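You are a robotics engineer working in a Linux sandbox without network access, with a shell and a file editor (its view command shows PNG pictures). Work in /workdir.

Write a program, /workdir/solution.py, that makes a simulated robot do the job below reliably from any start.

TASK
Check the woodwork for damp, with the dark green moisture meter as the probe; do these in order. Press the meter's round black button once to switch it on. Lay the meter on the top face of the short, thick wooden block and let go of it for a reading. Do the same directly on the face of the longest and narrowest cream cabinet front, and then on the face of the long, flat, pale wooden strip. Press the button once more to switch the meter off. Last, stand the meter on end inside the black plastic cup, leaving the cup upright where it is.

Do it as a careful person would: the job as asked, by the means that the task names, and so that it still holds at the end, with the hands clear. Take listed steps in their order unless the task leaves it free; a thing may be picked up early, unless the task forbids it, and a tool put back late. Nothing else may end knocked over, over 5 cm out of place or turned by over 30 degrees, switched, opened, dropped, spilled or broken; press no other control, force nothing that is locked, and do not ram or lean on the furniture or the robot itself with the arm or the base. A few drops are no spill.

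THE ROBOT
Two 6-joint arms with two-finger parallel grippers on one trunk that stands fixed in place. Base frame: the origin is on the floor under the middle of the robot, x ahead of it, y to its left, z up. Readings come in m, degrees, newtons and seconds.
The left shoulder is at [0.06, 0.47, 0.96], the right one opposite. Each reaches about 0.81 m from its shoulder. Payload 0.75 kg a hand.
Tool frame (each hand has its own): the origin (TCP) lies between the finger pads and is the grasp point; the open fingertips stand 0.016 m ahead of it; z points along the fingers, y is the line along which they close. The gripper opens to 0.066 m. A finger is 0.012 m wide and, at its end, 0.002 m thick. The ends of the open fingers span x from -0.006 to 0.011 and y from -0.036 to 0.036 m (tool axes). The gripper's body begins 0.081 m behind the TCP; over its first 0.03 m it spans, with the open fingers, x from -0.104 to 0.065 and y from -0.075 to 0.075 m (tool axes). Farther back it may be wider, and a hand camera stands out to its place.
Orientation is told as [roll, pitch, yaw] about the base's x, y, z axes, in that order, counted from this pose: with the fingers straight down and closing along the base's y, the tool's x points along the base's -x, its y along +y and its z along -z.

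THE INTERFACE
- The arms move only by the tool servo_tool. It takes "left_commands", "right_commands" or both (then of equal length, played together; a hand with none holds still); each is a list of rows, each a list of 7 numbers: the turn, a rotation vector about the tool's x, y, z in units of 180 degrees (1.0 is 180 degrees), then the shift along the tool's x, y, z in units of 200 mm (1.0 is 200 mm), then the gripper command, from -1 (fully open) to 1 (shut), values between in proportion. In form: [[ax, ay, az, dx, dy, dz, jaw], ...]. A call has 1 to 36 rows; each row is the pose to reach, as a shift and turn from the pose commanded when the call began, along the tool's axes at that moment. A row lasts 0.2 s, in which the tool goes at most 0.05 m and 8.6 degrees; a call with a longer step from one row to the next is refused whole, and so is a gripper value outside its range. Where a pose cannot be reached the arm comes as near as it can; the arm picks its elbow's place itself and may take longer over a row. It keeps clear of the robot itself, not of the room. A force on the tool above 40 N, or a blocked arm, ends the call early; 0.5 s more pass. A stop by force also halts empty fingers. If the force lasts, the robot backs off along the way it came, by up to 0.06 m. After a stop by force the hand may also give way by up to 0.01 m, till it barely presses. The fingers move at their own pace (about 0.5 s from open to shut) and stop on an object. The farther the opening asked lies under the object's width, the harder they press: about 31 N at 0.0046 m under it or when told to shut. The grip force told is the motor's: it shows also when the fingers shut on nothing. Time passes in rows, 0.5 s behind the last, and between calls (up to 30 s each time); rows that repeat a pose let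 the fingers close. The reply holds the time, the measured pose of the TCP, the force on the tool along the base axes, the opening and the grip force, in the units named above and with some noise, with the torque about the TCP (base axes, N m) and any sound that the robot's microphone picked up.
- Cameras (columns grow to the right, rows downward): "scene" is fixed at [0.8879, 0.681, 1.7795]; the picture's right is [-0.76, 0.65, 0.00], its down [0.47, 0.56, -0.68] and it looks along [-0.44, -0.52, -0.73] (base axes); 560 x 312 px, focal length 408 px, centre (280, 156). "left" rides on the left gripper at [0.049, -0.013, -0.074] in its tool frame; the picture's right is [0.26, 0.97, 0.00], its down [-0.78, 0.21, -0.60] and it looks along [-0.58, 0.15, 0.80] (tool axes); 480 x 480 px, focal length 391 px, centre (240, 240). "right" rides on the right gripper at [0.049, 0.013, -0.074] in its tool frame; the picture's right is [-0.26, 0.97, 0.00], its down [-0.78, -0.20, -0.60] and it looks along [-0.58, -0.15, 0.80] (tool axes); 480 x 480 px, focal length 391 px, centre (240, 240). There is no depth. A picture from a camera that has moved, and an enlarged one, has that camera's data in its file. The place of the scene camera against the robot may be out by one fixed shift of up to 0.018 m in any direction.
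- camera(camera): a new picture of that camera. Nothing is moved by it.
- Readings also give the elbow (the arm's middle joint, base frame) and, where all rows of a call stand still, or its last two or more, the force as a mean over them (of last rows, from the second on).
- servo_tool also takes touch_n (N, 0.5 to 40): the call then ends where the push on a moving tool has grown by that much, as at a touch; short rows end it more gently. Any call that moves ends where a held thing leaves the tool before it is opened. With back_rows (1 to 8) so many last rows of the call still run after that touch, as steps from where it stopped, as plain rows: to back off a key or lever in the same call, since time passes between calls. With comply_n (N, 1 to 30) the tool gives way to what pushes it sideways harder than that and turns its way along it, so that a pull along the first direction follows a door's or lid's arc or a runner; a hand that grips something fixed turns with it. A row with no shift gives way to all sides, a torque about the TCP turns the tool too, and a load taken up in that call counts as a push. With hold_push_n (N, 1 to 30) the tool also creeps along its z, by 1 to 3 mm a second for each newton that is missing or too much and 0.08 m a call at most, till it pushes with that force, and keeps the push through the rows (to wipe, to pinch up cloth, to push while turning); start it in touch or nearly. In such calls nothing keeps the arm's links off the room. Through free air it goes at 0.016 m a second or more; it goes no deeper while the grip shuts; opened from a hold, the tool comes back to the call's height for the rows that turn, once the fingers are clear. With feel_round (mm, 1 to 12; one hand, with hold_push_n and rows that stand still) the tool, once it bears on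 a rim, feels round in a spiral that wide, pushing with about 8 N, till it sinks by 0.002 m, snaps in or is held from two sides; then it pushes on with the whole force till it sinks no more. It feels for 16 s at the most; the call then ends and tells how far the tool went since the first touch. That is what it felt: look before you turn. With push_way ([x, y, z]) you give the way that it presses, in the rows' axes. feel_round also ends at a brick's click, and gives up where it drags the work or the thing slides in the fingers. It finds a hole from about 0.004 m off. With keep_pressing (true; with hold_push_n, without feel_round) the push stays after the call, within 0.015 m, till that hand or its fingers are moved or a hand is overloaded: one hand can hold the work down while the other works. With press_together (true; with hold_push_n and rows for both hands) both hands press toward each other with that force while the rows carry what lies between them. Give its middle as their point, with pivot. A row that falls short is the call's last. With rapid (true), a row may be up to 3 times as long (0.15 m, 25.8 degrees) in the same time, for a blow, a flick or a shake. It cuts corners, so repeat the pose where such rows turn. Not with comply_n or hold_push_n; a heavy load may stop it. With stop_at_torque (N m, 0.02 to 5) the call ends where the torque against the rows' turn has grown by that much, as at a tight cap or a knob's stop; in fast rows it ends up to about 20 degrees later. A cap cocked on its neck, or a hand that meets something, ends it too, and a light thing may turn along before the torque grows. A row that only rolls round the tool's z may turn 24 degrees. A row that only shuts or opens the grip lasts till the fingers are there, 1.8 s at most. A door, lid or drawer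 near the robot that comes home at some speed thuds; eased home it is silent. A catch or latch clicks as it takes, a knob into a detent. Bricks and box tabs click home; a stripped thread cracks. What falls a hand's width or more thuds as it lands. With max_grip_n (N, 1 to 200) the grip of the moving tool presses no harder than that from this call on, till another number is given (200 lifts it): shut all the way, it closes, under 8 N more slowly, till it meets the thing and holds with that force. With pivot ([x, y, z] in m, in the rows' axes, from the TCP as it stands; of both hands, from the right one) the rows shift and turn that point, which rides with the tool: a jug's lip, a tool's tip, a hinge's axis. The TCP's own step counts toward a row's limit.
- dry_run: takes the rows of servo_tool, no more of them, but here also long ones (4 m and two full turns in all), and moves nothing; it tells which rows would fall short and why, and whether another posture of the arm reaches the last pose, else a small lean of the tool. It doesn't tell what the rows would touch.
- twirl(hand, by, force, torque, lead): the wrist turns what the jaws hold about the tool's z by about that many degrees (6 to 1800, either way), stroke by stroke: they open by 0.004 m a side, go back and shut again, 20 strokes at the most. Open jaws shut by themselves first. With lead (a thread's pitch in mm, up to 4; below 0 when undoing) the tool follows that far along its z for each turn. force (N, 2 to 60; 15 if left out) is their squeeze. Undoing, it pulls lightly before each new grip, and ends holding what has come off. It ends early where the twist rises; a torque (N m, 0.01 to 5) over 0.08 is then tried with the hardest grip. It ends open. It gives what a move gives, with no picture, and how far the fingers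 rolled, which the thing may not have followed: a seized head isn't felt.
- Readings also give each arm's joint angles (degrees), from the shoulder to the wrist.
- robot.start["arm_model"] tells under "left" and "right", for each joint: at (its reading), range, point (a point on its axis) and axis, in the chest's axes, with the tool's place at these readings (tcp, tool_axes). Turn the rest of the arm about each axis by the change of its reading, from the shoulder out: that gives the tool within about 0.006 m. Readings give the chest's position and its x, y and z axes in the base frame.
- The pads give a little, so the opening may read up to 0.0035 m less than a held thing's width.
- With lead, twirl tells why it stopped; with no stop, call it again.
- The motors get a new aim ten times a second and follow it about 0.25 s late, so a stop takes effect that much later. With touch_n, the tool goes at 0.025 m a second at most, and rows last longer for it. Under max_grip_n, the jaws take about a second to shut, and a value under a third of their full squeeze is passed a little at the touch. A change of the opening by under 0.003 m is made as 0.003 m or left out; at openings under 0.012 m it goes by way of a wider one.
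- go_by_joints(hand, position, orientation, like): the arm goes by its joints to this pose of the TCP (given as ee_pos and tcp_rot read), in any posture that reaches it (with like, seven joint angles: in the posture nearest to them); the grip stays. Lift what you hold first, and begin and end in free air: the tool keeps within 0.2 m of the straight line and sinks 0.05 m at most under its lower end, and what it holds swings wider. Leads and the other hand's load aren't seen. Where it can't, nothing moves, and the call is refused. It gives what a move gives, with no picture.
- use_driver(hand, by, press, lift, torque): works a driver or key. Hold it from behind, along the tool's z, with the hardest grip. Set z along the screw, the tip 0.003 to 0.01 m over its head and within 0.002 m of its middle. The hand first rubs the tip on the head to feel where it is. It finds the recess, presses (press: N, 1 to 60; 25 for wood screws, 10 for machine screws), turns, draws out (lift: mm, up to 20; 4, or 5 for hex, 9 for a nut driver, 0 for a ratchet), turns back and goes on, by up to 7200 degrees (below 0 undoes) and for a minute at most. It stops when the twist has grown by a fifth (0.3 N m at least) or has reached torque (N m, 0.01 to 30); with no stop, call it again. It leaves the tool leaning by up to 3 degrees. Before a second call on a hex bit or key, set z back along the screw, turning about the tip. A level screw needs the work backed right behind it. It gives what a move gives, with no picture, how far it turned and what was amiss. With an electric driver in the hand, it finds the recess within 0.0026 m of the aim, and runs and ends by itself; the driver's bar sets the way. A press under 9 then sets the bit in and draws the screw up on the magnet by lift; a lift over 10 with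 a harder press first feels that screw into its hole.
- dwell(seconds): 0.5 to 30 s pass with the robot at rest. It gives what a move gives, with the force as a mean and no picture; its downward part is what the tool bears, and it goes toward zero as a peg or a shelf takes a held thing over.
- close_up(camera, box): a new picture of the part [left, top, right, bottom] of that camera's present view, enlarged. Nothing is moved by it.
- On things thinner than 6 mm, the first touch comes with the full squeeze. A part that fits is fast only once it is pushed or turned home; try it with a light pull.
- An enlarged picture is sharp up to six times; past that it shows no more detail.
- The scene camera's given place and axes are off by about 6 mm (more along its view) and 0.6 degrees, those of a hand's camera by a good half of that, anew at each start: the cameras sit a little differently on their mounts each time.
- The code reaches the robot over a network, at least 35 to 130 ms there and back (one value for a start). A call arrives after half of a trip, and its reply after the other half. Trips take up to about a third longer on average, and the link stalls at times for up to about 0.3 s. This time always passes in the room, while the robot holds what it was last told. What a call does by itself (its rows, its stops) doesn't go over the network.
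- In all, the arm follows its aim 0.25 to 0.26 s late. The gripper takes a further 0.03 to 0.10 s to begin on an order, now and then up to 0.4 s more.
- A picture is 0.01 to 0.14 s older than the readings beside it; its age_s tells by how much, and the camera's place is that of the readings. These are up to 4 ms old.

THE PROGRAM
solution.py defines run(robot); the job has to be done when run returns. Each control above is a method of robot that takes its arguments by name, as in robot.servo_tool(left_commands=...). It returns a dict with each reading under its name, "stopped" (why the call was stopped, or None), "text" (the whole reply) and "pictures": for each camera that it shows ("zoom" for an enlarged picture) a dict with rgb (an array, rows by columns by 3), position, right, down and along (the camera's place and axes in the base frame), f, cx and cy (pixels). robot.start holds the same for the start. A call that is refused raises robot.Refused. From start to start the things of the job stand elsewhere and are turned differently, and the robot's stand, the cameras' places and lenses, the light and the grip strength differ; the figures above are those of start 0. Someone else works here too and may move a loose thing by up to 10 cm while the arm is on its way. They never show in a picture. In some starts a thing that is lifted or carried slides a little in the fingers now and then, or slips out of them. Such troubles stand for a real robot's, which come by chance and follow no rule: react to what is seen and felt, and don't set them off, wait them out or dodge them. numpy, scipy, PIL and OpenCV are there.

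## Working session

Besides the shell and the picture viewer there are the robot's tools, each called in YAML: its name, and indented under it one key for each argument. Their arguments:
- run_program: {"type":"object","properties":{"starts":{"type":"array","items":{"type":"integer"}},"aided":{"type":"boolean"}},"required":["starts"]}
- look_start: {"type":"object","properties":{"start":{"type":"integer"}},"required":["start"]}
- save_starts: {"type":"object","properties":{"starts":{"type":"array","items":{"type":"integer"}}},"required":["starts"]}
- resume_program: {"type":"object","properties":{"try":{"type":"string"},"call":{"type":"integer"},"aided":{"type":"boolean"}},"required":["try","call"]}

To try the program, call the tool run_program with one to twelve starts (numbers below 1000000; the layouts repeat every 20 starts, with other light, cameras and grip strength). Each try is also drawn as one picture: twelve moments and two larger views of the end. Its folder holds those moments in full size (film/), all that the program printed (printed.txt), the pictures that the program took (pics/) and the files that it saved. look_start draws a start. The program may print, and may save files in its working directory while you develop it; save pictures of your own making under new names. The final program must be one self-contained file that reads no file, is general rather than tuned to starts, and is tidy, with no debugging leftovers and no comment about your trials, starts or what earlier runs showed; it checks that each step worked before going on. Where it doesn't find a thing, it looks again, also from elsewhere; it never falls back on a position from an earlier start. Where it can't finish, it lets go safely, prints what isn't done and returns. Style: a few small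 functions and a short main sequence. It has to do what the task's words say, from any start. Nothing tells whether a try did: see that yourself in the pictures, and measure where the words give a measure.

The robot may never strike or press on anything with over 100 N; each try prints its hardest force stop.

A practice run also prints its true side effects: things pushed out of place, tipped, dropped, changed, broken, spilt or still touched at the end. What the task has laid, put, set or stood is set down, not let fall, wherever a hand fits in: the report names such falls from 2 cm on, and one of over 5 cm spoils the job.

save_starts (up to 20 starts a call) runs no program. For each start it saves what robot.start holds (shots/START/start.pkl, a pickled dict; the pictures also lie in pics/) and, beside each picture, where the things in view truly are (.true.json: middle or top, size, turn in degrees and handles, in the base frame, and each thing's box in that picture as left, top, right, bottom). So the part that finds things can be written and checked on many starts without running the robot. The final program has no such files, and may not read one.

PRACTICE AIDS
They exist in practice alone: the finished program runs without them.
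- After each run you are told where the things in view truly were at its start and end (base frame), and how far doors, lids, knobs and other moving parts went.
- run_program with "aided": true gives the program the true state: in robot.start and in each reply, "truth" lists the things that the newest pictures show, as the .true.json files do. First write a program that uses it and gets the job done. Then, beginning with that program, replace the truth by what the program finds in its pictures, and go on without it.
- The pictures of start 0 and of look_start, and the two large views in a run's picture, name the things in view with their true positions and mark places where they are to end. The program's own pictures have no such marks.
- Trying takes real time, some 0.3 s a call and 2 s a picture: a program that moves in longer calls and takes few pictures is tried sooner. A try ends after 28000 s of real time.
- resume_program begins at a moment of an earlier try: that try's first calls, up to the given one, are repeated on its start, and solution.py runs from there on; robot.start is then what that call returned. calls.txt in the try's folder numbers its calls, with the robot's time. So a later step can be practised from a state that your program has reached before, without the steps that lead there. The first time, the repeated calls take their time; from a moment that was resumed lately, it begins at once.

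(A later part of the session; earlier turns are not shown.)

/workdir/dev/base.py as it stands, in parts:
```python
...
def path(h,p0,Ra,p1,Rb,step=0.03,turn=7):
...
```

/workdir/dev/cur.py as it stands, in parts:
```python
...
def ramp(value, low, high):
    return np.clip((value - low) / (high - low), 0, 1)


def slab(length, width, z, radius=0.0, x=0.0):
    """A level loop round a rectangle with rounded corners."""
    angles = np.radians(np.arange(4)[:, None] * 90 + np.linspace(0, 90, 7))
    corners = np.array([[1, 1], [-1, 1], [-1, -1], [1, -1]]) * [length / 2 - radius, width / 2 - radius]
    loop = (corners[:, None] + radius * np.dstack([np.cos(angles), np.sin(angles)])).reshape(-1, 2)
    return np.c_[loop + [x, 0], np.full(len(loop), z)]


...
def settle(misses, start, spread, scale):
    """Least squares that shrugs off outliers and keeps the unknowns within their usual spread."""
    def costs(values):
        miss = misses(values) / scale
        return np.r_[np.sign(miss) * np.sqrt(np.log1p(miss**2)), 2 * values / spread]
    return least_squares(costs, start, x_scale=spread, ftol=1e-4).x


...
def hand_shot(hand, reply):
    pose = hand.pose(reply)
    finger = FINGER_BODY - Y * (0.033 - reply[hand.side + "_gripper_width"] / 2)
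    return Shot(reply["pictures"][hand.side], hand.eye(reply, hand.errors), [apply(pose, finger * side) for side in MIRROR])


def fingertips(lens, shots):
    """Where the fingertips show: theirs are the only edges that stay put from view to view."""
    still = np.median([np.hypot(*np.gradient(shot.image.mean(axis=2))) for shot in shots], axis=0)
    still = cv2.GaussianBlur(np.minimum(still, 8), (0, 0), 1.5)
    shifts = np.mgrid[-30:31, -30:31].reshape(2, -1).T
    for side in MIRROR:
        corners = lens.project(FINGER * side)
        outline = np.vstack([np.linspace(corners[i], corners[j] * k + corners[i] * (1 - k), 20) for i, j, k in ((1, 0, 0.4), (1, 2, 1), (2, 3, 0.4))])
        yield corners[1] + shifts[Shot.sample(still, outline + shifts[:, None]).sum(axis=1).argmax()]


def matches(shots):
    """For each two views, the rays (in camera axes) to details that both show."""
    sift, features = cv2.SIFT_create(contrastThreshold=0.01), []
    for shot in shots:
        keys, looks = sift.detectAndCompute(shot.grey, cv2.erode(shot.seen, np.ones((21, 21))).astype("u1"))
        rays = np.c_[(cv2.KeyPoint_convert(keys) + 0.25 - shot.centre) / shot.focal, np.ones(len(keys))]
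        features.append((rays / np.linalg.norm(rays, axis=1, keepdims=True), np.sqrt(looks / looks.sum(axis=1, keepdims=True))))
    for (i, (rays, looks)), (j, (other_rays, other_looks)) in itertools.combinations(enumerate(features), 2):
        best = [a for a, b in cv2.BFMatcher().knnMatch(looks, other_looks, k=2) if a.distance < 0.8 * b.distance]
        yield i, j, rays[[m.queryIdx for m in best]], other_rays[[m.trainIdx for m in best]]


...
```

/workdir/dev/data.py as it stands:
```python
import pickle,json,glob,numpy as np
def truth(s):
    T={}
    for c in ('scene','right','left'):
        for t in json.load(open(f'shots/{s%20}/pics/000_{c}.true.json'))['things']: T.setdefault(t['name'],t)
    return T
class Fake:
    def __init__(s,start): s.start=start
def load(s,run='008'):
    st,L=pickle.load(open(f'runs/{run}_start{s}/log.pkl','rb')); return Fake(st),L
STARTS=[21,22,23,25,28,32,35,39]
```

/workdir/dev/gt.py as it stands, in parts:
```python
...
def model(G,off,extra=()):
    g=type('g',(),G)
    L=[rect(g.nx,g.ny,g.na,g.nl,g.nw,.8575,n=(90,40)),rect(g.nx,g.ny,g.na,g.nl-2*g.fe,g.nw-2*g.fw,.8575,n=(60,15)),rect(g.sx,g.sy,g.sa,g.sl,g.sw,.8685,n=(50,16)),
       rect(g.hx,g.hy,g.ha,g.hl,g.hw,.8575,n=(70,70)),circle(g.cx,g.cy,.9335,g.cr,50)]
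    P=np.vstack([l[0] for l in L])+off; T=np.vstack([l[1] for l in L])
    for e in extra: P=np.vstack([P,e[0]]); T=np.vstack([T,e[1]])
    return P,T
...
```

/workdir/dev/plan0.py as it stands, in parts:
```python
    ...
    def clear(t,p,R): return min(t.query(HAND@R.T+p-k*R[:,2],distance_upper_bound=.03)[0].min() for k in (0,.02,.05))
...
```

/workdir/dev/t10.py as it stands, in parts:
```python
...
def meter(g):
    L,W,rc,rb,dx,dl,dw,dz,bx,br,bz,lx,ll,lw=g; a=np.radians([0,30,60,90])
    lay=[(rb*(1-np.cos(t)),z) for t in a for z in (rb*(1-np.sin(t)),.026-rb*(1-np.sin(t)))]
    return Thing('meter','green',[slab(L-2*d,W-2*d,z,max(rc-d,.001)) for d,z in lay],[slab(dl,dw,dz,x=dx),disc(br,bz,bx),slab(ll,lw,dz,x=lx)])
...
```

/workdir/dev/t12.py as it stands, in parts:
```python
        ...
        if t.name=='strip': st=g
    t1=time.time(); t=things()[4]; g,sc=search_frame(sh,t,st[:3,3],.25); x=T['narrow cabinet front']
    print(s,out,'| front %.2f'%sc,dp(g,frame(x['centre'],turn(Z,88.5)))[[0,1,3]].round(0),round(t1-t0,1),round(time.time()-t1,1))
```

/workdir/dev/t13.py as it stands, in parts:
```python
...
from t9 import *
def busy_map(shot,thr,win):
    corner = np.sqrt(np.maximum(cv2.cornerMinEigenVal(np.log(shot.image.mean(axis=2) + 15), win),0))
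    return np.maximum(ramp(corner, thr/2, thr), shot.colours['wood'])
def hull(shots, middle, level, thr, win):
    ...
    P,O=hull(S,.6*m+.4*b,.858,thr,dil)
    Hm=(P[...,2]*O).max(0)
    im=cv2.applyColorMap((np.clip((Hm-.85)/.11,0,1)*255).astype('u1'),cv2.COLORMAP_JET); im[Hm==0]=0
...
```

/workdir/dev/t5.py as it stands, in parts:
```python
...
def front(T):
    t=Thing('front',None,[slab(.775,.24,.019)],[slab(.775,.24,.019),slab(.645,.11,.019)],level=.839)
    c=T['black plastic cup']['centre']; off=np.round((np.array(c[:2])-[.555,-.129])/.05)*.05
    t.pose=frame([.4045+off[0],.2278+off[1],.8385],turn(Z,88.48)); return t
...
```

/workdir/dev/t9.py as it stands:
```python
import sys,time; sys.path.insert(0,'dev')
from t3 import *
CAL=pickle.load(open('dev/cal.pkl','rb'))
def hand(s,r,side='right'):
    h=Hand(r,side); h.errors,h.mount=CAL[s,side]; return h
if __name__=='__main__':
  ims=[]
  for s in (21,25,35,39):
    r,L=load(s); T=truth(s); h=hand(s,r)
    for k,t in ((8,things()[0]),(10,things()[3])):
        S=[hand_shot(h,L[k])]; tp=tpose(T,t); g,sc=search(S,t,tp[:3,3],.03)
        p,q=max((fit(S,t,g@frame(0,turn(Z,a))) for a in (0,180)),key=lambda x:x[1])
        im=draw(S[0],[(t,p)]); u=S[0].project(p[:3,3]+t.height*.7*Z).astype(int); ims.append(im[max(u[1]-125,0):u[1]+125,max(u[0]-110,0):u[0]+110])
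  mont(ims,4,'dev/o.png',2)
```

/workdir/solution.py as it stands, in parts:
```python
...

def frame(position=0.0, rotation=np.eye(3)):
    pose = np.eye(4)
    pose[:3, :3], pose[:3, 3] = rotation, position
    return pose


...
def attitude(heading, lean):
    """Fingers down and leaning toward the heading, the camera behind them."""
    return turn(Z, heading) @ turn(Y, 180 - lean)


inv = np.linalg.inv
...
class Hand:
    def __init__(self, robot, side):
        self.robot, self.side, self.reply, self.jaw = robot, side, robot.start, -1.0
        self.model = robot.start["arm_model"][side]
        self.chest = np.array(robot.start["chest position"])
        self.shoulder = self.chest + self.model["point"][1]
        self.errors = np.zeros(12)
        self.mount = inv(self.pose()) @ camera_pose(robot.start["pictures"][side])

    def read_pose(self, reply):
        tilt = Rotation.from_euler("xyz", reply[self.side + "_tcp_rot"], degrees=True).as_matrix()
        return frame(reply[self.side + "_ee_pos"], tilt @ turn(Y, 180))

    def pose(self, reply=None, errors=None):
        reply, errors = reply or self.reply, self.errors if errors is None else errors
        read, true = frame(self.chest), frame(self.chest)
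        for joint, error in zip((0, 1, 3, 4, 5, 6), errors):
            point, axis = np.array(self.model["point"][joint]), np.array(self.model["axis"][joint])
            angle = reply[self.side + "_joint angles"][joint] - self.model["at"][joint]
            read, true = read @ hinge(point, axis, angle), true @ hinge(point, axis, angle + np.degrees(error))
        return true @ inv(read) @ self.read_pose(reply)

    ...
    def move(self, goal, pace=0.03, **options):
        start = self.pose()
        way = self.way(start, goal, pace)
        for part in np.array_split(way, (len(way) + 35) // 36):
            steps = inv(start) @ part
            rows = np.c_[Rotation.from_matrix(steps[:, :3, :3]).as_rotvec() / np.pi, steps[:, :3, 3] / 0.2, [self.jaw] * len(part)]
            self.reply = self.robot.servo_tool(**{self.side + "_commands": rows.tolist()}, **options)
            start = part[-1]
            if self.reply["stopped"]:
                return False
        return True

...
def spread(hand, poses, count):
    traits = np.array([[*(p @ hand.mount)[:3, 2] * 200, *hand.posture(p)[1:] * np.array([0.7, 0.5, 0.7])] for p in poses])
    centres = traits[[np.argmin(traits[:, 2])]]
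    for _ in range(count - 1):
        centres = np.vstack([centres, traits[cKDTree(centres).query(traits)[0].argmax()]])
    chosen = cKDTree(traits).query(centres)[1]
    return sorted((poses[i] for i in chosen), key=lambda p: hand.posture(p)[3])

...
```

View /workdir/dev/o.png

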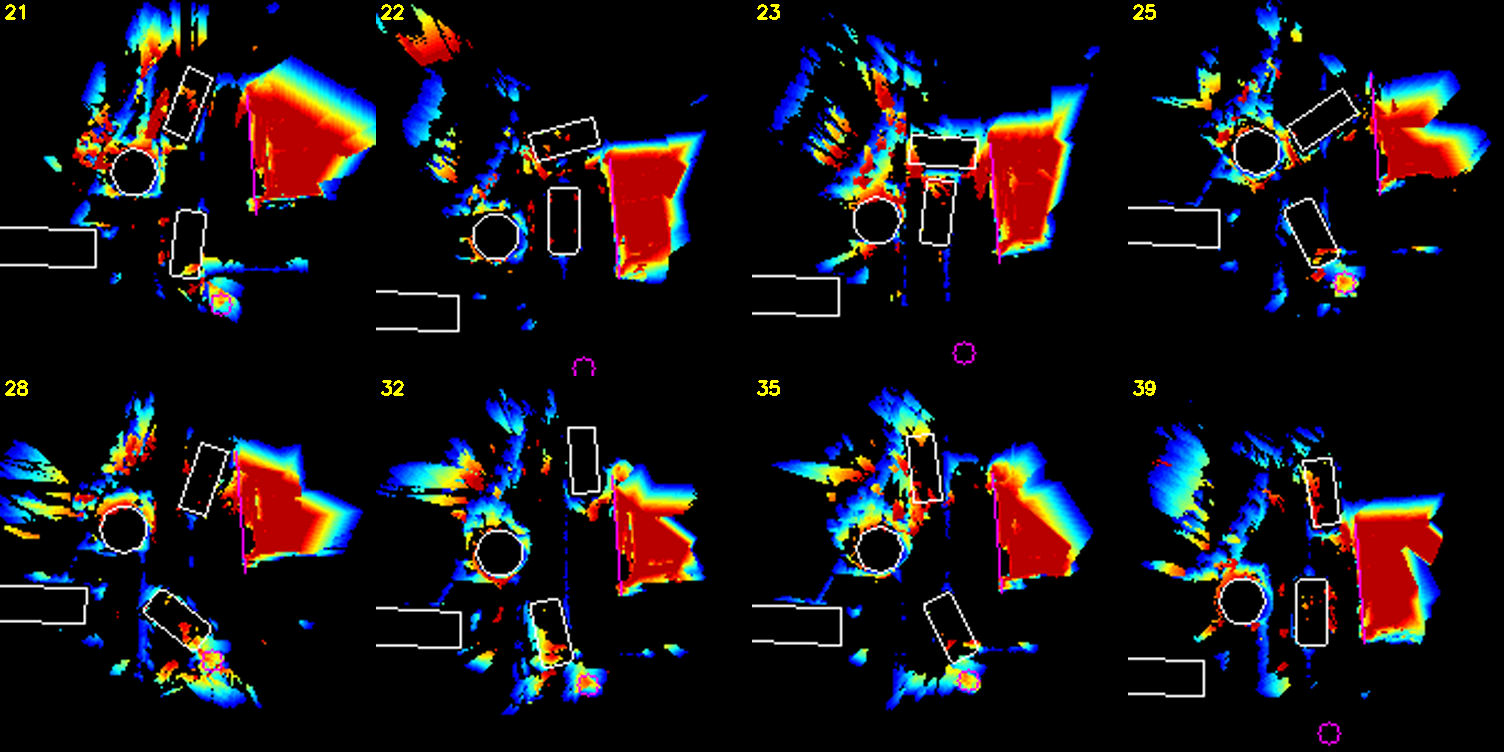

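View /workdir/dev/o2.png

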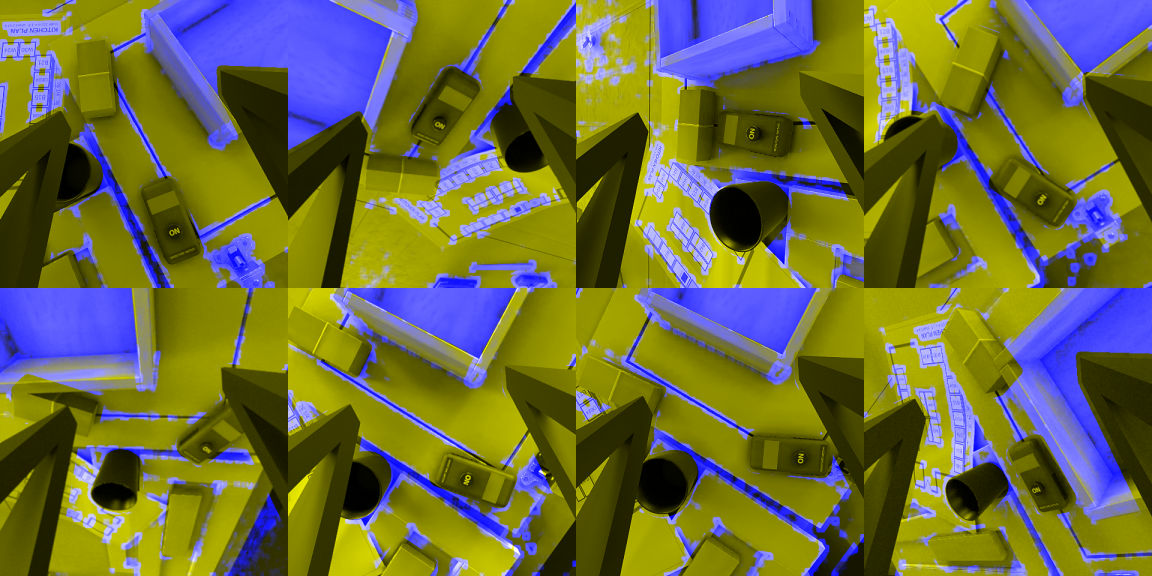

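```bash
cd /workdir; sed -i 's/    Hm=(P\[...,2\]\*O).max(0)/    Hm=cv2.medianBlur((O.sum(0)*.004).astype("f4"),3); Hm=np.where(Hm>.01,Hm+.858,0)/' dev/t13.py; python3 dev/t13.py .028 13
```

```text
(no output)
```

View /workdir/dev/o.png

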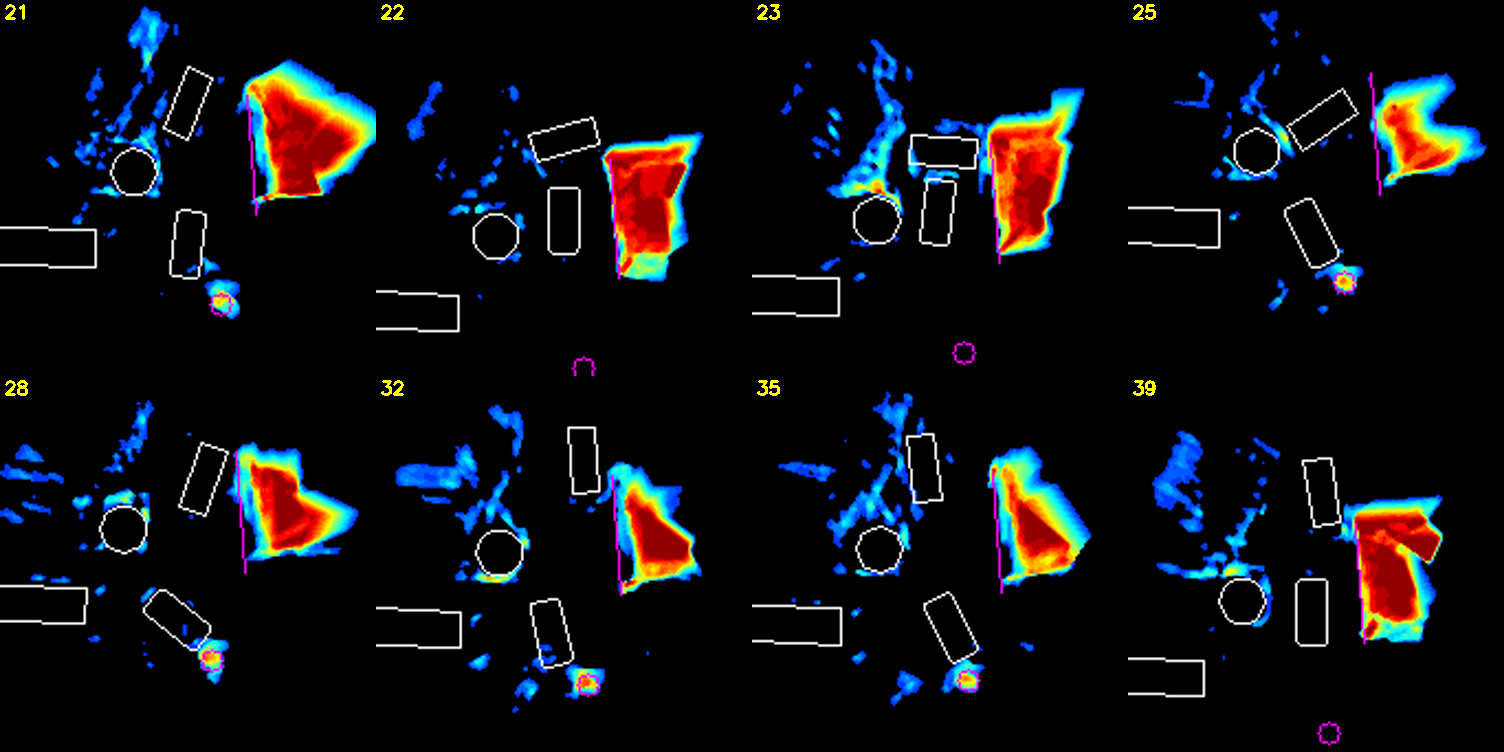

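```bash
cd /workdir; python3 - <<'E'
import re
s=open('dev/t13.py').read()
s=s.replace("shot.colours['wood'])","brown(shot))")
s=s.replace("def busy_map","""def brown(shot):
    tone = np.log(shot.image + 6)
    pale = (tone.sum(2) >= np.percentile(tone.sum(2), 65)) & (shot.image.max(2) < 250)
    red, green, blue = np.moveaxis(tone - np.median(tone[pale], axis=0), 2, 0)
    return ramp(red-green,float(sys.argv[3]),float(sys.argv[4]))
def busy_map""")
open('dev/t13.py','w').write(s)
E
python3 dev/t13.py .028 13 .08 .16
```

```text
(no output)
```

View /workdir/dev/o.png

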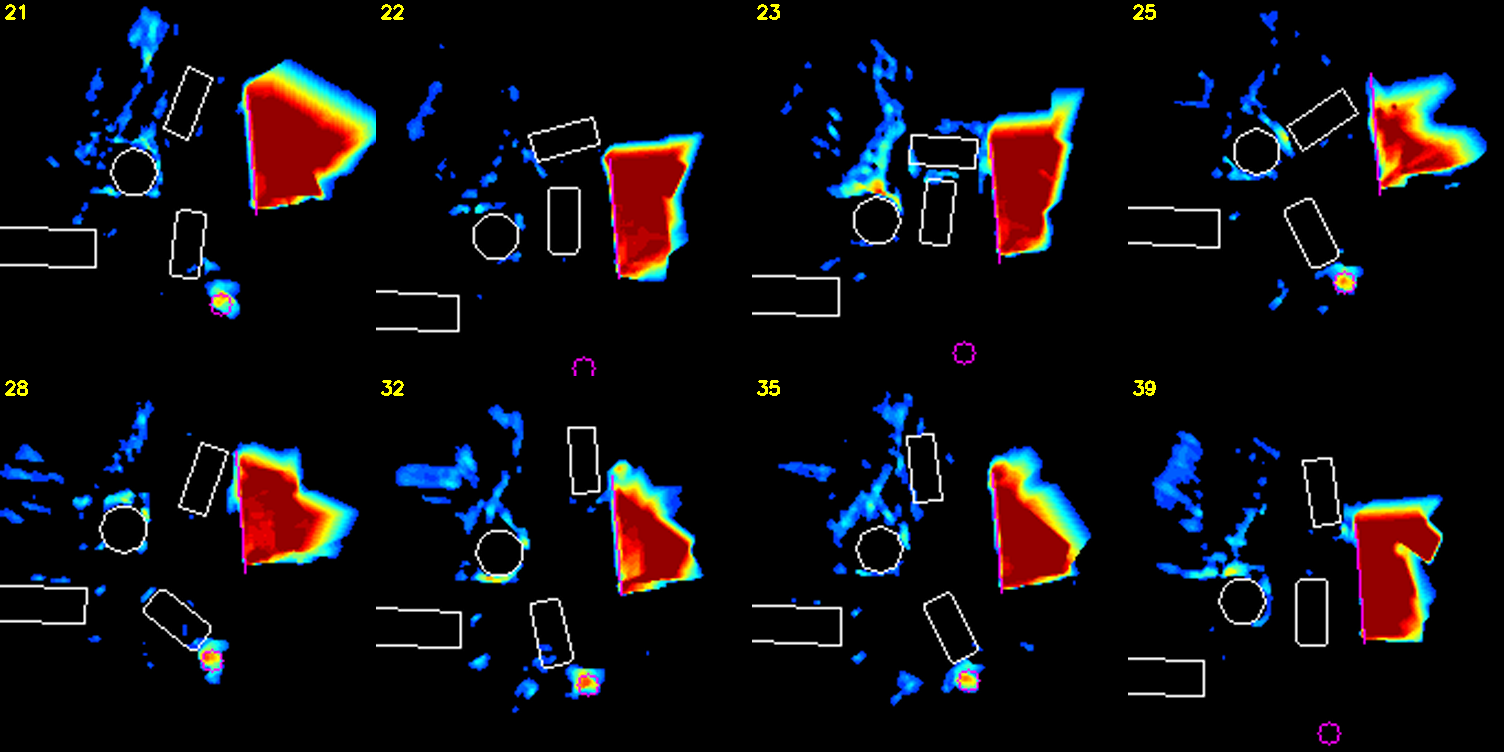

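View /workdir/dev/o2.png

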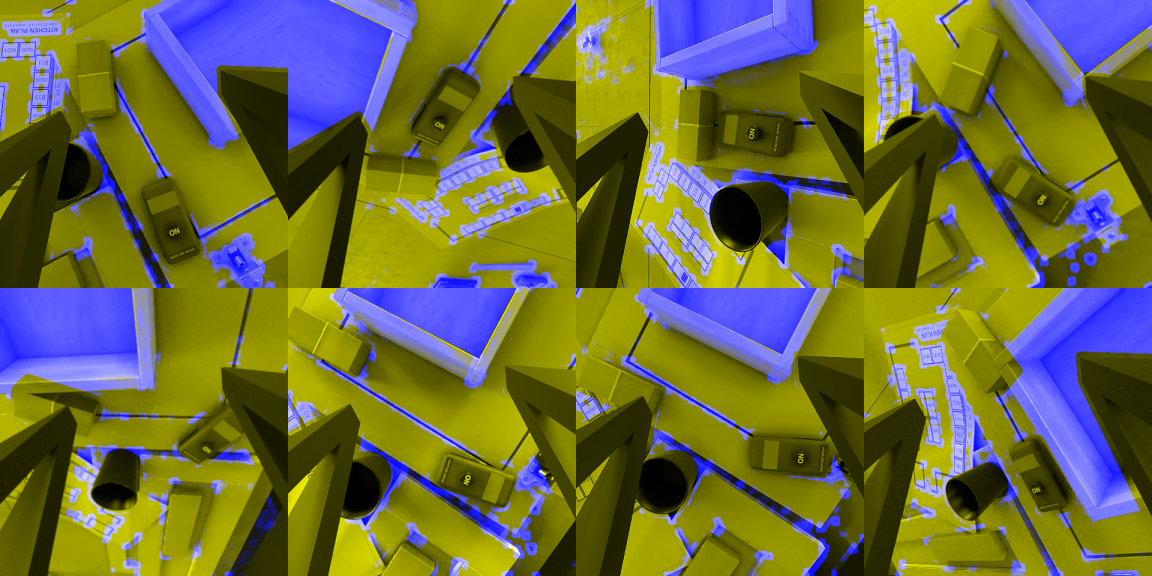

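```bash
cd /workdir; ls runs/008_start21/pics | head -8; head -12 runs/008_start21/calls.txt | cut -c1-200; df -h . | tail -1
mkdir -p dev/v1; cat > dev/src.py <<'E'
"""Check the woodwork for damp with the moisture meter, then stand the meter in the cup.

Poses are 4x4 matrices in the base frame, lengths are in metres. A thing's origin is the middle
of its underside and its x axis runs along its length (the meter's toward the button end).
"""
import itertools

import cv2
import numpy as np
from numpy.linalg import inv, norm
from scipy.optimize import least_squares
from scipy.spatial import cKDTree
from scipy.spatial.transform import Rotation

X, Y, Z = np.eye(3)


class Mishap(Exception):
    """A step did not go as planned."""


# ---------------------------------------------------------------- geometry

def turn(axis, degrees):
    return Rotation.from_rotvec(np.radians(degrees) * axis).as_matrix()


def frame(position=0.0, rotation=np.eye(3)):
    pose = np.eye(4)
    pose[:3, :3], pose[:3, 3] = rotation, position
    return pose


def screw(change):
    return frame(change[:3], Rotation.from_rotvec(change[3:]).as_matrix())


def hinge(point, axis, degrees):
    return frame(point, turn(axis, degrees)) @ frame(-point)


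def apply(pose, points):
    return points @ pose[:3, :3].T + pose[:3, 3]


def raised(pose, height):
    return frame(height * Z) @ pose


def backed(pose, distance):
    return pose @ frame(-distance * Z)


def gap(pose, other):
    return norm(pose[:3, 3] - other[:3, 3])


def attitude(heading, lean):
    """Fingers down and leaning toward the heading, the camera behind them."""
    return turn(Z, heading) @ turn(Y, 180 - lean)


def ramp(value, low, high):
    return np.clip((value - low) / (high - low), 0, 1)


def slab(length, width, z, radius=0.0, x=0.0):
    """A level loop round a rectangle with rounded corners."""
    angles = np.radians(np.arange(4)[:, None] * 90 + np.linspace(0, 90, 7))
    corners = np.array([[1, 1], [-1, 1], [-1, -1], [1, -1]]) * [length / 2 - radius, width / 2 - radius]
    loop = (corners[:, None] + radius * np.dstack([np.cos(angles), np.sin(angles)])).reshape(-1, 2)
    return np.c_[loop + [x, 0], np.full(len(loop), z)]


def disc(radius, z, x=0.0):
    return slab(2 * radius, 2 * radius, z, radius, x)


def box(low, high, step):
    """Points that fill a box."""
    spans = [np.linspace(a, b, int(np.ceil((b - a) / step)) + 1) for a, b in zip(low, high)]
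    return np.stack(np.meshgrid(*spans), axis=-1).reshape(-1, 3)


def grid(middle, radius, step, z):
    span = np.arange(-round(radius / step), round(radius / step) + 1) * step
    return np.stack(np.broadcast_arrays(middle[0] + span, middle[1] + span[:, None], z), axis=-1)


def resample(loop, count):
    loop = np.vstack([loop, loop[:1]])
    arc = np.r_[0, np.cumsum(norm(np.diff(loop, axis=0), axis=1) + 1e-9)]
    return np.transpose([np.interp((np.arange(count) + 0.5) / count * arc[-1], arc, column) for column in loop.T])


def settle(misses, start, spread, scale):
    """Least squares that shrugs off outliers and keeps the unknowns within their usual spread."""
    def costs(values):
        miss = misses(values) / scale
        return np.r_[np.sign(miss) * np.sqrt(np.log1p(miss**2)), 2 * values / spread]
    return least_squares(costs, start, x_scale=spread, ftol=1e-4).x


# ---------------------------------------------------------------- shapes of the robot and the things

UPPER_ARM, FOREARM, WRIST = 0.3059, 0.30, 0.20
TIP = np.array([0.004, 0, 0.014])
MIRROR = np.array([[1, -1, 1], [1, 1, 1]])
FINGER_OUTLINE = np.array([[0.018, 0.046, -0.02], [0.0096, 0.0337, 0.016], [-0.0007, 0.0334, 0.016], [-0.011, 0.0357, -0.02]])
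FINGER_HULL = np.vstack([FINGER_OUTLINE, box((-0.023, 0.037, -0.06), (0.027, 0.061, -0.06), 1)])
FINGER = np.vstack([box((-wide, 0.033, z), (max(wide, 0.011), outer, z), 0.012) for z, wide, outer in [
    (0.016, 0.003, 0.036), (0.005, 0.009, 0.042), (-0.006, 0.014, 0.047), (-0.017, 0.018, 0.053),
    (-0.028, 0.021, 0.058), (-0.039, 0.024, 0.06), (-0.05, 0.027, 0.061), (-0.061, 0.027, 0.061)]])
GRIPPER = np.vstack([FINGER, FINGER * MIRROR[0], box((-0.022, -0.075, -0.097), (0.022, 0.075, -0.072), 0.015),
                     box((0.045, -0.026, -0.092), (0.066, 0.026, -0.07), 0.015),
                     box((-0.107, -0.024, -0.135), (-0.045, 0.024, -0.092), 0.025)])

WORK_AREA, WORK_RADIUS = np.array([0.5, 0, 0.85]), 0.45
BUTTON, DISPLAY = np.array([0.0148, 0, 0.035]), np.array([-0.0297, 0, 0.0268])


class Thing:
    """A convex body with a colour, the marks (loops) that show on it, and where it was last seen."""

    def __init__(self, name, colour, body, marks=()):
        self.name, self.colour, self.body, self.marks = name, colour, np.vstack(body), marks
        self.length, self.height = np.ptp(self.body[:, 0]), self.body[:, 2].max()
        self.pose = frame(WORK_AREA)

    def hull(self):
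        return apply(self.pose, self.body)

    def top(self):
        """Points that cover its top face."""
        rim = self.body[self.body[:, 2] == self.height]
        return apply(self.pose, np.vstack([resample(rim * [k, k, 1], int(600 * self.length)) for k in (0.3, 0.65, 1)]))


def things():
    rounding = [(0.0063 * (1 - np.cos(angle)), 0.013 + side * (0.0067 + 0.0063 * np.sin(angle)))
                for angle in np.radians([0, 30, 60, 90]) for side in (-1, 1)]
    return (Thing("meter", "green", [slab(0.12 - 2 * inset, 0.055 - 2 * inset, z, 0.01 - inset) for inset, z in rounding],
                  [slab(0.0224, 0.0448, 0) + DISPLAY, disc(0.0107, 0) + BUTTON, slab(0.0103, 0.0413, 0.0268, x=0.0502)]),
            Thing("block", "wood", [slab(0.12, 0.05, 0), slab(0.12, 0.05, 0.038)]),
            Thing("strip", "wood", [slab(0.28, 0.066, 0.006), slab(0.28, 0.066, 0.019)]),
            Thing("cup", "black", [disc(0.033, 0.02), disc(0.0412, 0.095)], [disc(0.041, 0.095)]),
            Thing("cabinet front", None, [slab(0.775, 0.24, 0.019)], [slab(0.775, 0.24, 0.019), slab(0.645, 0.11, 0.019)]))


# ---------------------------------------------------------------- seeing

def camera_pose(picture):
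    return frame(picture["position"], np.transpose([picture[axis] for axis in ("right", "down", "along")]))


def sample(image, pixels):
    return cv2.remap(image, (pixels - 0.5).astype("f4"), None, cv2.INTER_LINEAR)


class Shot:
    """A picture, its camera's pose, its colours (balanced on the pale bench) and which pixels count."""

    def __init__(self, picture, pose, hidden=()):
        self.pose, self.focal, self.centre = pose, picture["f"], np.array([picture["cx"], picture["cy"]])
        self.grey = cv2.cvtColor(picture["rgb"], cv2.COLOR_RGB2GRAY)
        self.image = cv2.GaussianBlur(picture["rgb"].astype("f4"), (0, 0), 1.0)
        self.seen = np.ones(self.grey.shape, "f4")
        self.hide(hidden)
        tone = np.log(self.image + 6)
        pale = (tone.sum(axis=2) >= np.percentile(tone.sum(axis=2), 65)) & (picture["rgb"].max(axis=2) < 250)
        red, green, blue = np.moveaxis(tone - np.median(tone[pale], axis=0), 2, 0)
        self.colours = {"green": ramp(green - np.maximum(red, blue + 0.03), 0, 0.08) * ramp(green, 0, -0.3),
                        "wood": ramp(red - blue, 0.2, 0.4) * ramp(green, -1.4, -1.0),
                        "brown": ramp(red - green, 0.07, 0.14),
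                        "black": ramp(np.maximum(red, green), -0.9, -1.3)}

    def project(self, points):
        local = apply(inv(self.pose), points)
        return self.centre + self.focal * local[..., :2] / np.maximum(local[..., 2:], 0.005)

    def hide(self, bodies):
        for body in bodies:
            hull = cv2.convexHull(self.project(body).astype("i4"))
            cv2.polylines(cv2.fillConvexPoly(self.seen, hull, 0), [hull], True, 0, len(self.seen) // 40)
        return self


def search(shots, thing, middle, radius, step=0.004):
    """The level pose near the middle at which the thing's outline best encloses its colour, and how well."""
    level, size = middle[2] + thing.height / 2, thing.length / 2 + 0.01 + thing.height
    plane, half = grid(middle, radius + size, step, level), int(size / step) + 4
    poses = [frame(middle, turn(Z, yaw)) for yaw in range(0, 180, 6)]
    sums = np.zeros((4, len(poses), *plane.shape[:2]), "f4")
    for shot in shots:
        pixels, eye = shot.project(plane), shot.pose[:3, 3]
        seen, colour = sample(shot.seen, pixels), sample(shot.colours[thing.colour] * shot.seen, pixels)
        for i, pose in enumerate(poses):
            rays = apply(pose, thing.body) - eye
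            shadow = (eye + rays * (level - eye[2]) / rays[:, 2:] - middle)[:, :2] / step + half
            inside = cv2.fillConvexPoly(np.zeros((2 * half + 1,) * 2, "f4"), cv2.convexHull(shadow.round().astype("i4")), 1)
            around = cv2.dilate(inside, np.ones((9, 9))) - inside
            for k, (image, kernel) in enumerate(itertools.product((colour, seen), (inside, around))):
                sums[k, i] += cv2.filter2D(image, -1, kernel / max(kernel.sum(), 1), borderType=cv2.BORDER_CONSTANT)
    score = sums[0] / np.maximum(sums[2], 0.8) - 1.5 * (sums[1] + 0.03) / (sums[3] + 0.06)
    score[:, norm(plane[..., :2] - middle[:2], axis=2) > radius] = -1
    i, row, column = np.unravel_index(score.argmax(), score.shape)
    return frame([*plane[row, column, :2], middle[2]], poses[i][:3, :3]), score.max()


def search_lines(shot, thing, middle, radius, step=0.004):
    """The level pose near the middle at which the thing's marks best lie on edges of the picture."""
    half = int(thing.length / 2 / step) + 8
    plane = grid([0, 0], radius + half * step, step, thing.height)
    lines = np.zeros((2, 2 * half + 1, 2 * half + 1), "f4")
    for loop in thing.marks:
        points = resample(loop, 1000)
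        crosswise = np.abs(np.gradient(points[:, 0])) < 1e-5
        lines[(crosswise.astype(int), *(points[:, 1::-1] / step + half).round().astype(int).T)] = 1
    found = []
    for yaw in np.arange(0, 180, 1.5):
        pose = frame(middle, turn(Z, yaw))
        pixels = shot.project(apply(pose, plane))
        flat, seen = np.log(sample(shot.image, pixels) + 6), cv2.erode(sample(shot.seen, pixels), np.ones((5, 5)))
        slopes = [np.minimum(norm(np.gradient(flat, axis=axis), axis=2) * seen, 0.1) for axis in (0, 1)]
        score = sum(cv2.matchTemplate(cv2.GaussianBlur(slopes[k] - slopes[1 - k], (0, 0), 0.8), lines[k], cv2.TM_CCORR)
                    for k in (0, 1))
        row, column = np.unravel_index(score.argmax(), score.shape)
        found.append((score.max(), pose @ frame(plane[row + half, column + half] * [1, 1, 0])))
    return max(found, key=lambda pair: pair[0])[1]


def edges(shot, thing, pose, reach):
    """Points of the thing's outline and marks, the picture's edges next to them, and their normals."""
    loops = list(thing.marks)
    if thing.colour:
        loops.append(thing.body[cv2.convexHull(shot.project(apply(pose, thing.body)).astype("f4"), returnPoints=False)[:, 0]])
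    loops = [resample(loop, int(np.ptp(loop, axis=0).sum() * 400) + 20) for loop in loops]
    points, ahead = np.vstack(loops), np.vstack([np.roll(loop, -1, axis=0) for loop in loops])
    pixels = shot.project(apply(pose, points))
    along = shot.project(apply(pose, ahead)) - pixels
    along /= norm(along, axis=1, keepdims=True) + 1e-9
    normals, offsets = along[:, ::-1] * [-1, 1], np.arange(-reach - 1, reach + 1.1, 0.5)
    lines = pixels[:, None] + offsets[:, None] * normals[:, None]
    profile = sum(sample(shot.image, lines + side * along[:, None]) for side in (-2, 0, 2)) / 3
    slope = norm(np.gradient(profile, axis=1), axis=2) * 2
    before, here, after = slope[:, :-2], slope[:, 1:-1], slope[:, 2:]
    peak = np.sqrt(here) * (here >= before) * (here >= after) * (here > 0.8) * np.exp(-(offsets[1:-1] / reach)**2)
    best = np.arange(len(points)), peak.argmax(axis=1)
    fraction = (before - after)[best] / (4 * (before - 2 * here + after)[best] - 1e-6)
    offset = np.where(peak[best] > 0, offsets[1:-1][best[1]] + np.clip(fraction, -0.25, 0.25), 10 * reach)
    seen = sample(shot.seen, lines).min(axis=1) > 0.99
    return points[seen], (pixels + offset[:, None] * normals)[seen], normals[seen]


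LEVEL, TILTED = (0.02, 0.02, 0.02, 1e-5, 1e-5, 0.2), (0.02, 0.02, 0.02, 0.2, 0.2, 0.2)
PINCHED = (0.01, 0.002, 0.005, 0.02, 0.15, 0.02)


def fit(shots, thing, guesses, spread=LEVEL):
    """The best of the guesses once refined on the pictures' edges, and the share of its lines that have an edge."""
    results = []
    for guess in guesses:
        change = np.zeros(6)
        zoom = np.mean([shot.focal / norm(shot.pose[:3, 3] - apply(guess, thing.height * Z)) for shot in shots])
        for reach in np.maximum(np.array([0.009, 0.005, 0.002, 0.001]) * zoom, 2):
            found = [edges(shot, thing, guess @ screw(change), reach) for shot in shots]

            def misses(change):
                pose = guess @ screw(change)
                return np.concatenate([((shot.project(apply(pose, points)) - pixels) * normals).sum(axis=1)
                                       for shot, (points, pixels, normals) in zip(shots, found)])
            change = settle(misses, change, np.array(spread), reach / 3)
        miss = np.abs(misses(change))
        results.append((guess @ screw(change), (miss < 0.75 * reach).sum() / max(len(miss), 60)))
    return max(results, key=lambda result: result[1])


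def recognise(shots, thing, radius):
    """Look for the thing round its last pose; if the pictures show it, bring that pose up to date."""
    found = [search(shots, thing, thing.pose[:3, 3] + rise * Z, radius) for rise in (0, -0.035, 0.035)]
    best = max(score for _, score in found)
    guesses = [pose @ frame(0, turn(Z, yaw)) for pose, score in found if score > 0.85 * best for yaw in (0, 180)]
    note("rec", thing.name, np.round([s for _, s in found], 2))
    if best < 0.15:
        return False
    pose, quality = fit(shots, thing, guesses)
    note_pose(thing, pose, quality)
    if quality > 0.55:
        thing.pose = pose
    return quality > 0.55


def display_lit(shot, meter):
    """Whether dark figures stand on the meter's display."""
    pixels = shot.project(apply(meter.pose, box((-0.007, -0.017, 0), (0.007, 0.017, 0), 0.0005) + DISPLAY))[None]
    dark, light = np.percentile(sample(shot.grey, pixels), (4, 60))
    note("display", round(dark / light, 2))
    return dark < 0.75 * light


def clutter(shots, middle, step=0.004):
    """Tops of the other things that stand about: where all views show bare wood or fine detail."""
    space = np.array([grid(middle, 0.34, step, middle[2] + rise) for rise in np.arange(0, 0.088, step)])
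    views = votes = 0
    for shot in shots:
        pixels = shot.project(space.reshape(-1, *space.shape[2:]))
        corners = cv2.cornerMinEigenVal(np.log(shot.image.mean(axis=2) + 15), 13)
        busy = np.maximum(ramp(np.sqrt(np.abs(corners)), 0.014, 0.028), shot.colours["brown"])
        views, votes = views + sample(shot.seen, pixels), votes + sample(busy * shot.seen, pixels)
    filled = (votes > np.maximum(views - 0.8, 2.2)).reshape(space.shape[:3])
    height = cv2.medianBlur(filled.sum(axis=0).astype("f4"), 3) * step
    return (space[0] + height[..., None] * Z)[height > 0.034]


def fingertips(lens, shots):
    """Where the fingertips show: theirs are the only edges that stay put from view to view."""
    still = np.median([np.hypot(*np.gradient(shot.image.mean(axis=2))) for shot in shots], axis=0)
    still = cv2.GaussianBlur(np.minimum(still, 8), (0, 0), 1.5)
    shifts = np.mgrid[-30:31, -30:31].reshape(2, -1).T
    for side in MIRROR:
        corners = lens.project(FINGER_OUTLINE * side)
        outline = np.vstack([np.linspace(corners[i], corners[i] + share * (corners[j] - corners[i]), 20)
                             for i, j, share in ((1, 0, 0.4), (1, 2, 1), (2, 3, 0.4))])
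        yield corners[1] + shifts[sample(still, outline + shifts[:, None]).sum(axis=1).argmax()]


def matches(shots):
    """For each two views, the rays (in camera axes) to details that both show."""
    sift, features = cv2.SIFT_create(contrastThreshold=0.01), {}
    for i, shot in enumerate(shots):
        keys, looks = sift.detectAndCompute(shot.grey, cv2.erode(shot.seen, np.ones((21, 21))).astype("u1"))
        if len(keys) > 1:
            rays = np.c_[(cv2.KeyPoint_convert(keys) + 0.25 - shot.centre) / shot.focal, np.ones(len(keys))]
            features[i] = rays / norm(rays, axis=1, keepdims=True), np.sqrt(looks / looks.sum(axis=1, keepdims=True))
    for (i, (rays, looks)), (j, (other_rays, other_looks)) in itertools.combinations(features.items(), 2):
        best = [a for a, b in cv2.BFMatcher().knnMatch(looks, other_looks, k=2) if a.distance < 0.8 * b.distance]
        yield i, j, rays[[match.queryIdx for match in best]], other_rays[[match.trainIdx for match in best]]


# ---------------------------------------------------------------- an arm with its gripper and camera

class Hand:
    def __init__(self, robot, side):
        self.robot, self.side, self.reply, self.jaw = robot, side, robot.start, -1.0
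        self.model = robot.start["arm_model"][side]
        self.chest = np.array(robot.start["chest position"])
        self.shoulder = self.chest + self.model["point"][1]
        self.errors = np.zeros(9)  # of the six joint readings and of the camera's aim, in radians
        self.mount = inv(self.pose()) @ camera_pose(robot.start["pictures"][side])
        self.home = frame(self.shoulder + [0.19, 0, 0.19], attitude(0, 0))

    def pose(self, reply=None):
        """The tool's pose as read, corrected for the errors of the joint readings."""
        reply, read, true = reply or self.reply, frame(self.chest), frame(self.chest)
        for joint, error in zip((0, 1, 3, 4, 5, 6), self.errors):
            point, axis = np.array(self.model["point"][joint]), np.array(self.model["axis"][joint])
            angle = reply[self.side + "_joint angles"][joint] - self.model["at"][joint]
            read, true = read @ hinge(point, axis, angle), true @ hinge(point, axis, angle + np.degrees(error))
        tilt = Rotation.from_euler("xyz", reply[self.side + "_tcp_rot"], degrees=True).as_matrix()
        return true @ inv(read) @ frame(reply[self.side + "_ee_pos"], tilt @ turn(Y, 180))

    def eye(self, reply):
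        return self.pose(reply) @ screw(np.r_[TIP, self.errors[6:]]) @ frame(-TIP) @ self.mount

    def photograph(self):
        self.reply = {**self.robot.dwell(seconds=0.5), **self.robot.camera(camera=self.side)}
        return self.reply

    def shot(self, reply=None):
        reply = reply or self.photograph()
        finger = FINGER_HULL - Y * (0.033 - reply[self.side + "_gripper_width"] / 2)
        return Shot(reply["pictures"][self.side], self.eye(reply), [apply(self.pose(reply), finger * side) for side in MIRROR])

    def calibrate(self, replies):
        """Find the camera's mount from the fingertips, and the joints' errors from views that have to agree."""
        shots, lens = [self.shot(reply) for reply in replies], Shot(replies[0]["pictures"][self.side], self.mount)
        tips, pairs = list(fingertips(lens, shots)), list(matches(shots))
        shift = settle(lambda change: (lens.project(apply(screw(change), FINGER_OUTLINE[1] * MIRROR)) - tips).ravel() / 10,
                       np.zeros(6), np.repeat([0.1, 0.15], 3), 1)
        self.mount = inv(screw(shift)) @ self.mount
        linked = np.eye(9)  # the wrist's errors turn the tool far more than they shift it
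        linked[(0, 1, 2), (3, 4, 4)] = -0.37, 0.1, -0.25

        def misses(values):
            self.errors = linked @ values
            eyes, found = [self.eye(reply) for reply in replies], []
            for i, j, rays, other_rays in pairs:
                base, rays, other_rays = (eyes[i] - eyes[j])[:3, 3], rays @ eyes[i][:3, :3].T, other_rays @ eyes[j][:3, :3].T
                planes = np.cross(base, rays), np.cross(base, other_rays)
                found.append(lens.focal * (planes[0] * other_rays).sum(axis=1) / norm(np.hstack(planes), axis=1))
            return np.concatenate(found)
        values = np.zeros(9)
        for scale in (12, 6, 3, 1.5):
            values = settle(misses, values, np.repeat([0.002, 0.06, 0.004], 3), scale)
        note("cal", self.side, int((np.abs(misses(values)) < 1).sum()), (linked @ values * 1000).round())
        self.errors = linked @ values

    def posture(self, pose):
        """The wrist's distance from the shoulder, and its three joint angles, at this pose of the tool."""
        wrist = backed(pose, WRIST)[:3, 3] - self.shoulder
        span = norm(wrist)
        bend = np.arccos(min(1, (span**2 + FOREARM**2 - UPPER_ARM**2) / (2 * span * FOREARM)))
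        forearm = Rotation.from_euler("yz", [bend - np.arcsin(wrist[2] / span), np.arctan2(wrist[1], wrist[0])])
        m = forearm.as_matrix().T @ pose[:3, :3]
        return span, *np.degrees([np.arctan2(m[1, 2], -m[2, 2]), np.arccos(np.clip(m[0, 2], -1, 1)), np.arctan2(m[0, 1], -m[0, 0])])

    def slack(self, pose):
        """How far a pose lies within the arm's reach; a degree counts as a millimetre."""
        span, roll, pitch, spin = self.posture(pose)
        degrees = min(80 - abs(roll), 124 - pitch, pitch - 30, 172 - abs(spin), -100 * pose[2, 2] - 40)
        return min(UPPER_ARM + FOREARM - span, span - 0.3, degrees / 1000)

    def within_reach(self, pose):
        wrist = backed(pose, WRIST)[:3, 3] - self.shoulder
        room = np.sqrt(max(0.603**2 - wrist[2]**2, 0.01))
        return frame(-wrist * [1, 1, 0] * max(0, 1 - room / norm(wrist[:2]))) @ pose

    def way(self, start, goal, pace):
        """Poses from start to goal, with the tool spinning the way round that the wrist allows."""
        axis = np.cross(start[:3, 2], goal[:3, 2])
        axis, swing = axis / max(norm(axis), 1e-9), np.degrees(np.arctan2(norm(axis), start[:3, 2] @ goal[:3, 2]))
        twist = Rotation.from_matrix((turn(axis, swing) @ start[:3, :3]).T @ goal[:3, :3]).as_rotvec(degrees=True)[2]
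        shift, ways = (goal - start)[:3, 3], []
        for spin in (twist, twist - np.copysign(360, twist)):
            count = int(max(norm(shift) / pace, np.hypot(swing, spin) / min(7, 250 * pace))) + 1
            ways.append([frame(start[:3, 3] + u * shift, turn(axis, u * swing) @ start[:3, :3] @ turn(Z, u * spin))
                         for u in np.linspace(0, 1, count + 1)])
            if np.abs(np.diff([self.posture(pose)[3] for pose in ways[-1]])).max() < 180:
                break
        return [self.within_reach(pose) for pose in ways[-1][1:]]

    def servo(self, rows, **options):
        self.reply = self.robot.servo_tool(**{self.side + "_commands": [[*row, self.jaw] for row in rows]}, **options)

    def move(self, goal, pace=0.03, **options):
        """One move toward the goal; tells whether it ran to its end."""
        start = self.pose()
        way = self.way(start, goal, pace)
        for part in np.array_split(way, (len(way) + 35) // 36):
            steps = inv(start) @ part
            self.servo(np.c_[Rotation.from_matrix(steps[:, :3, :3]).as_rotvec() / np.pi, steps[:, :3, 3] / 0.2].tolist(), **options)
            start = part[-1]
            if self.reply["stopped"]:
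                return False
        return True

    def go(self, goal, tolerance=0.002, **options):
        """The soft joints fall short, so move again until the readings are at the goal."""
        for _ in range(4):
            if gap(self.pose(), self.within_reach(goal)) < tolerance and norm((self.pose() - goal)[:3, :3]) < 15 * tolerance:
                break
            if not self.move(goal, **options):
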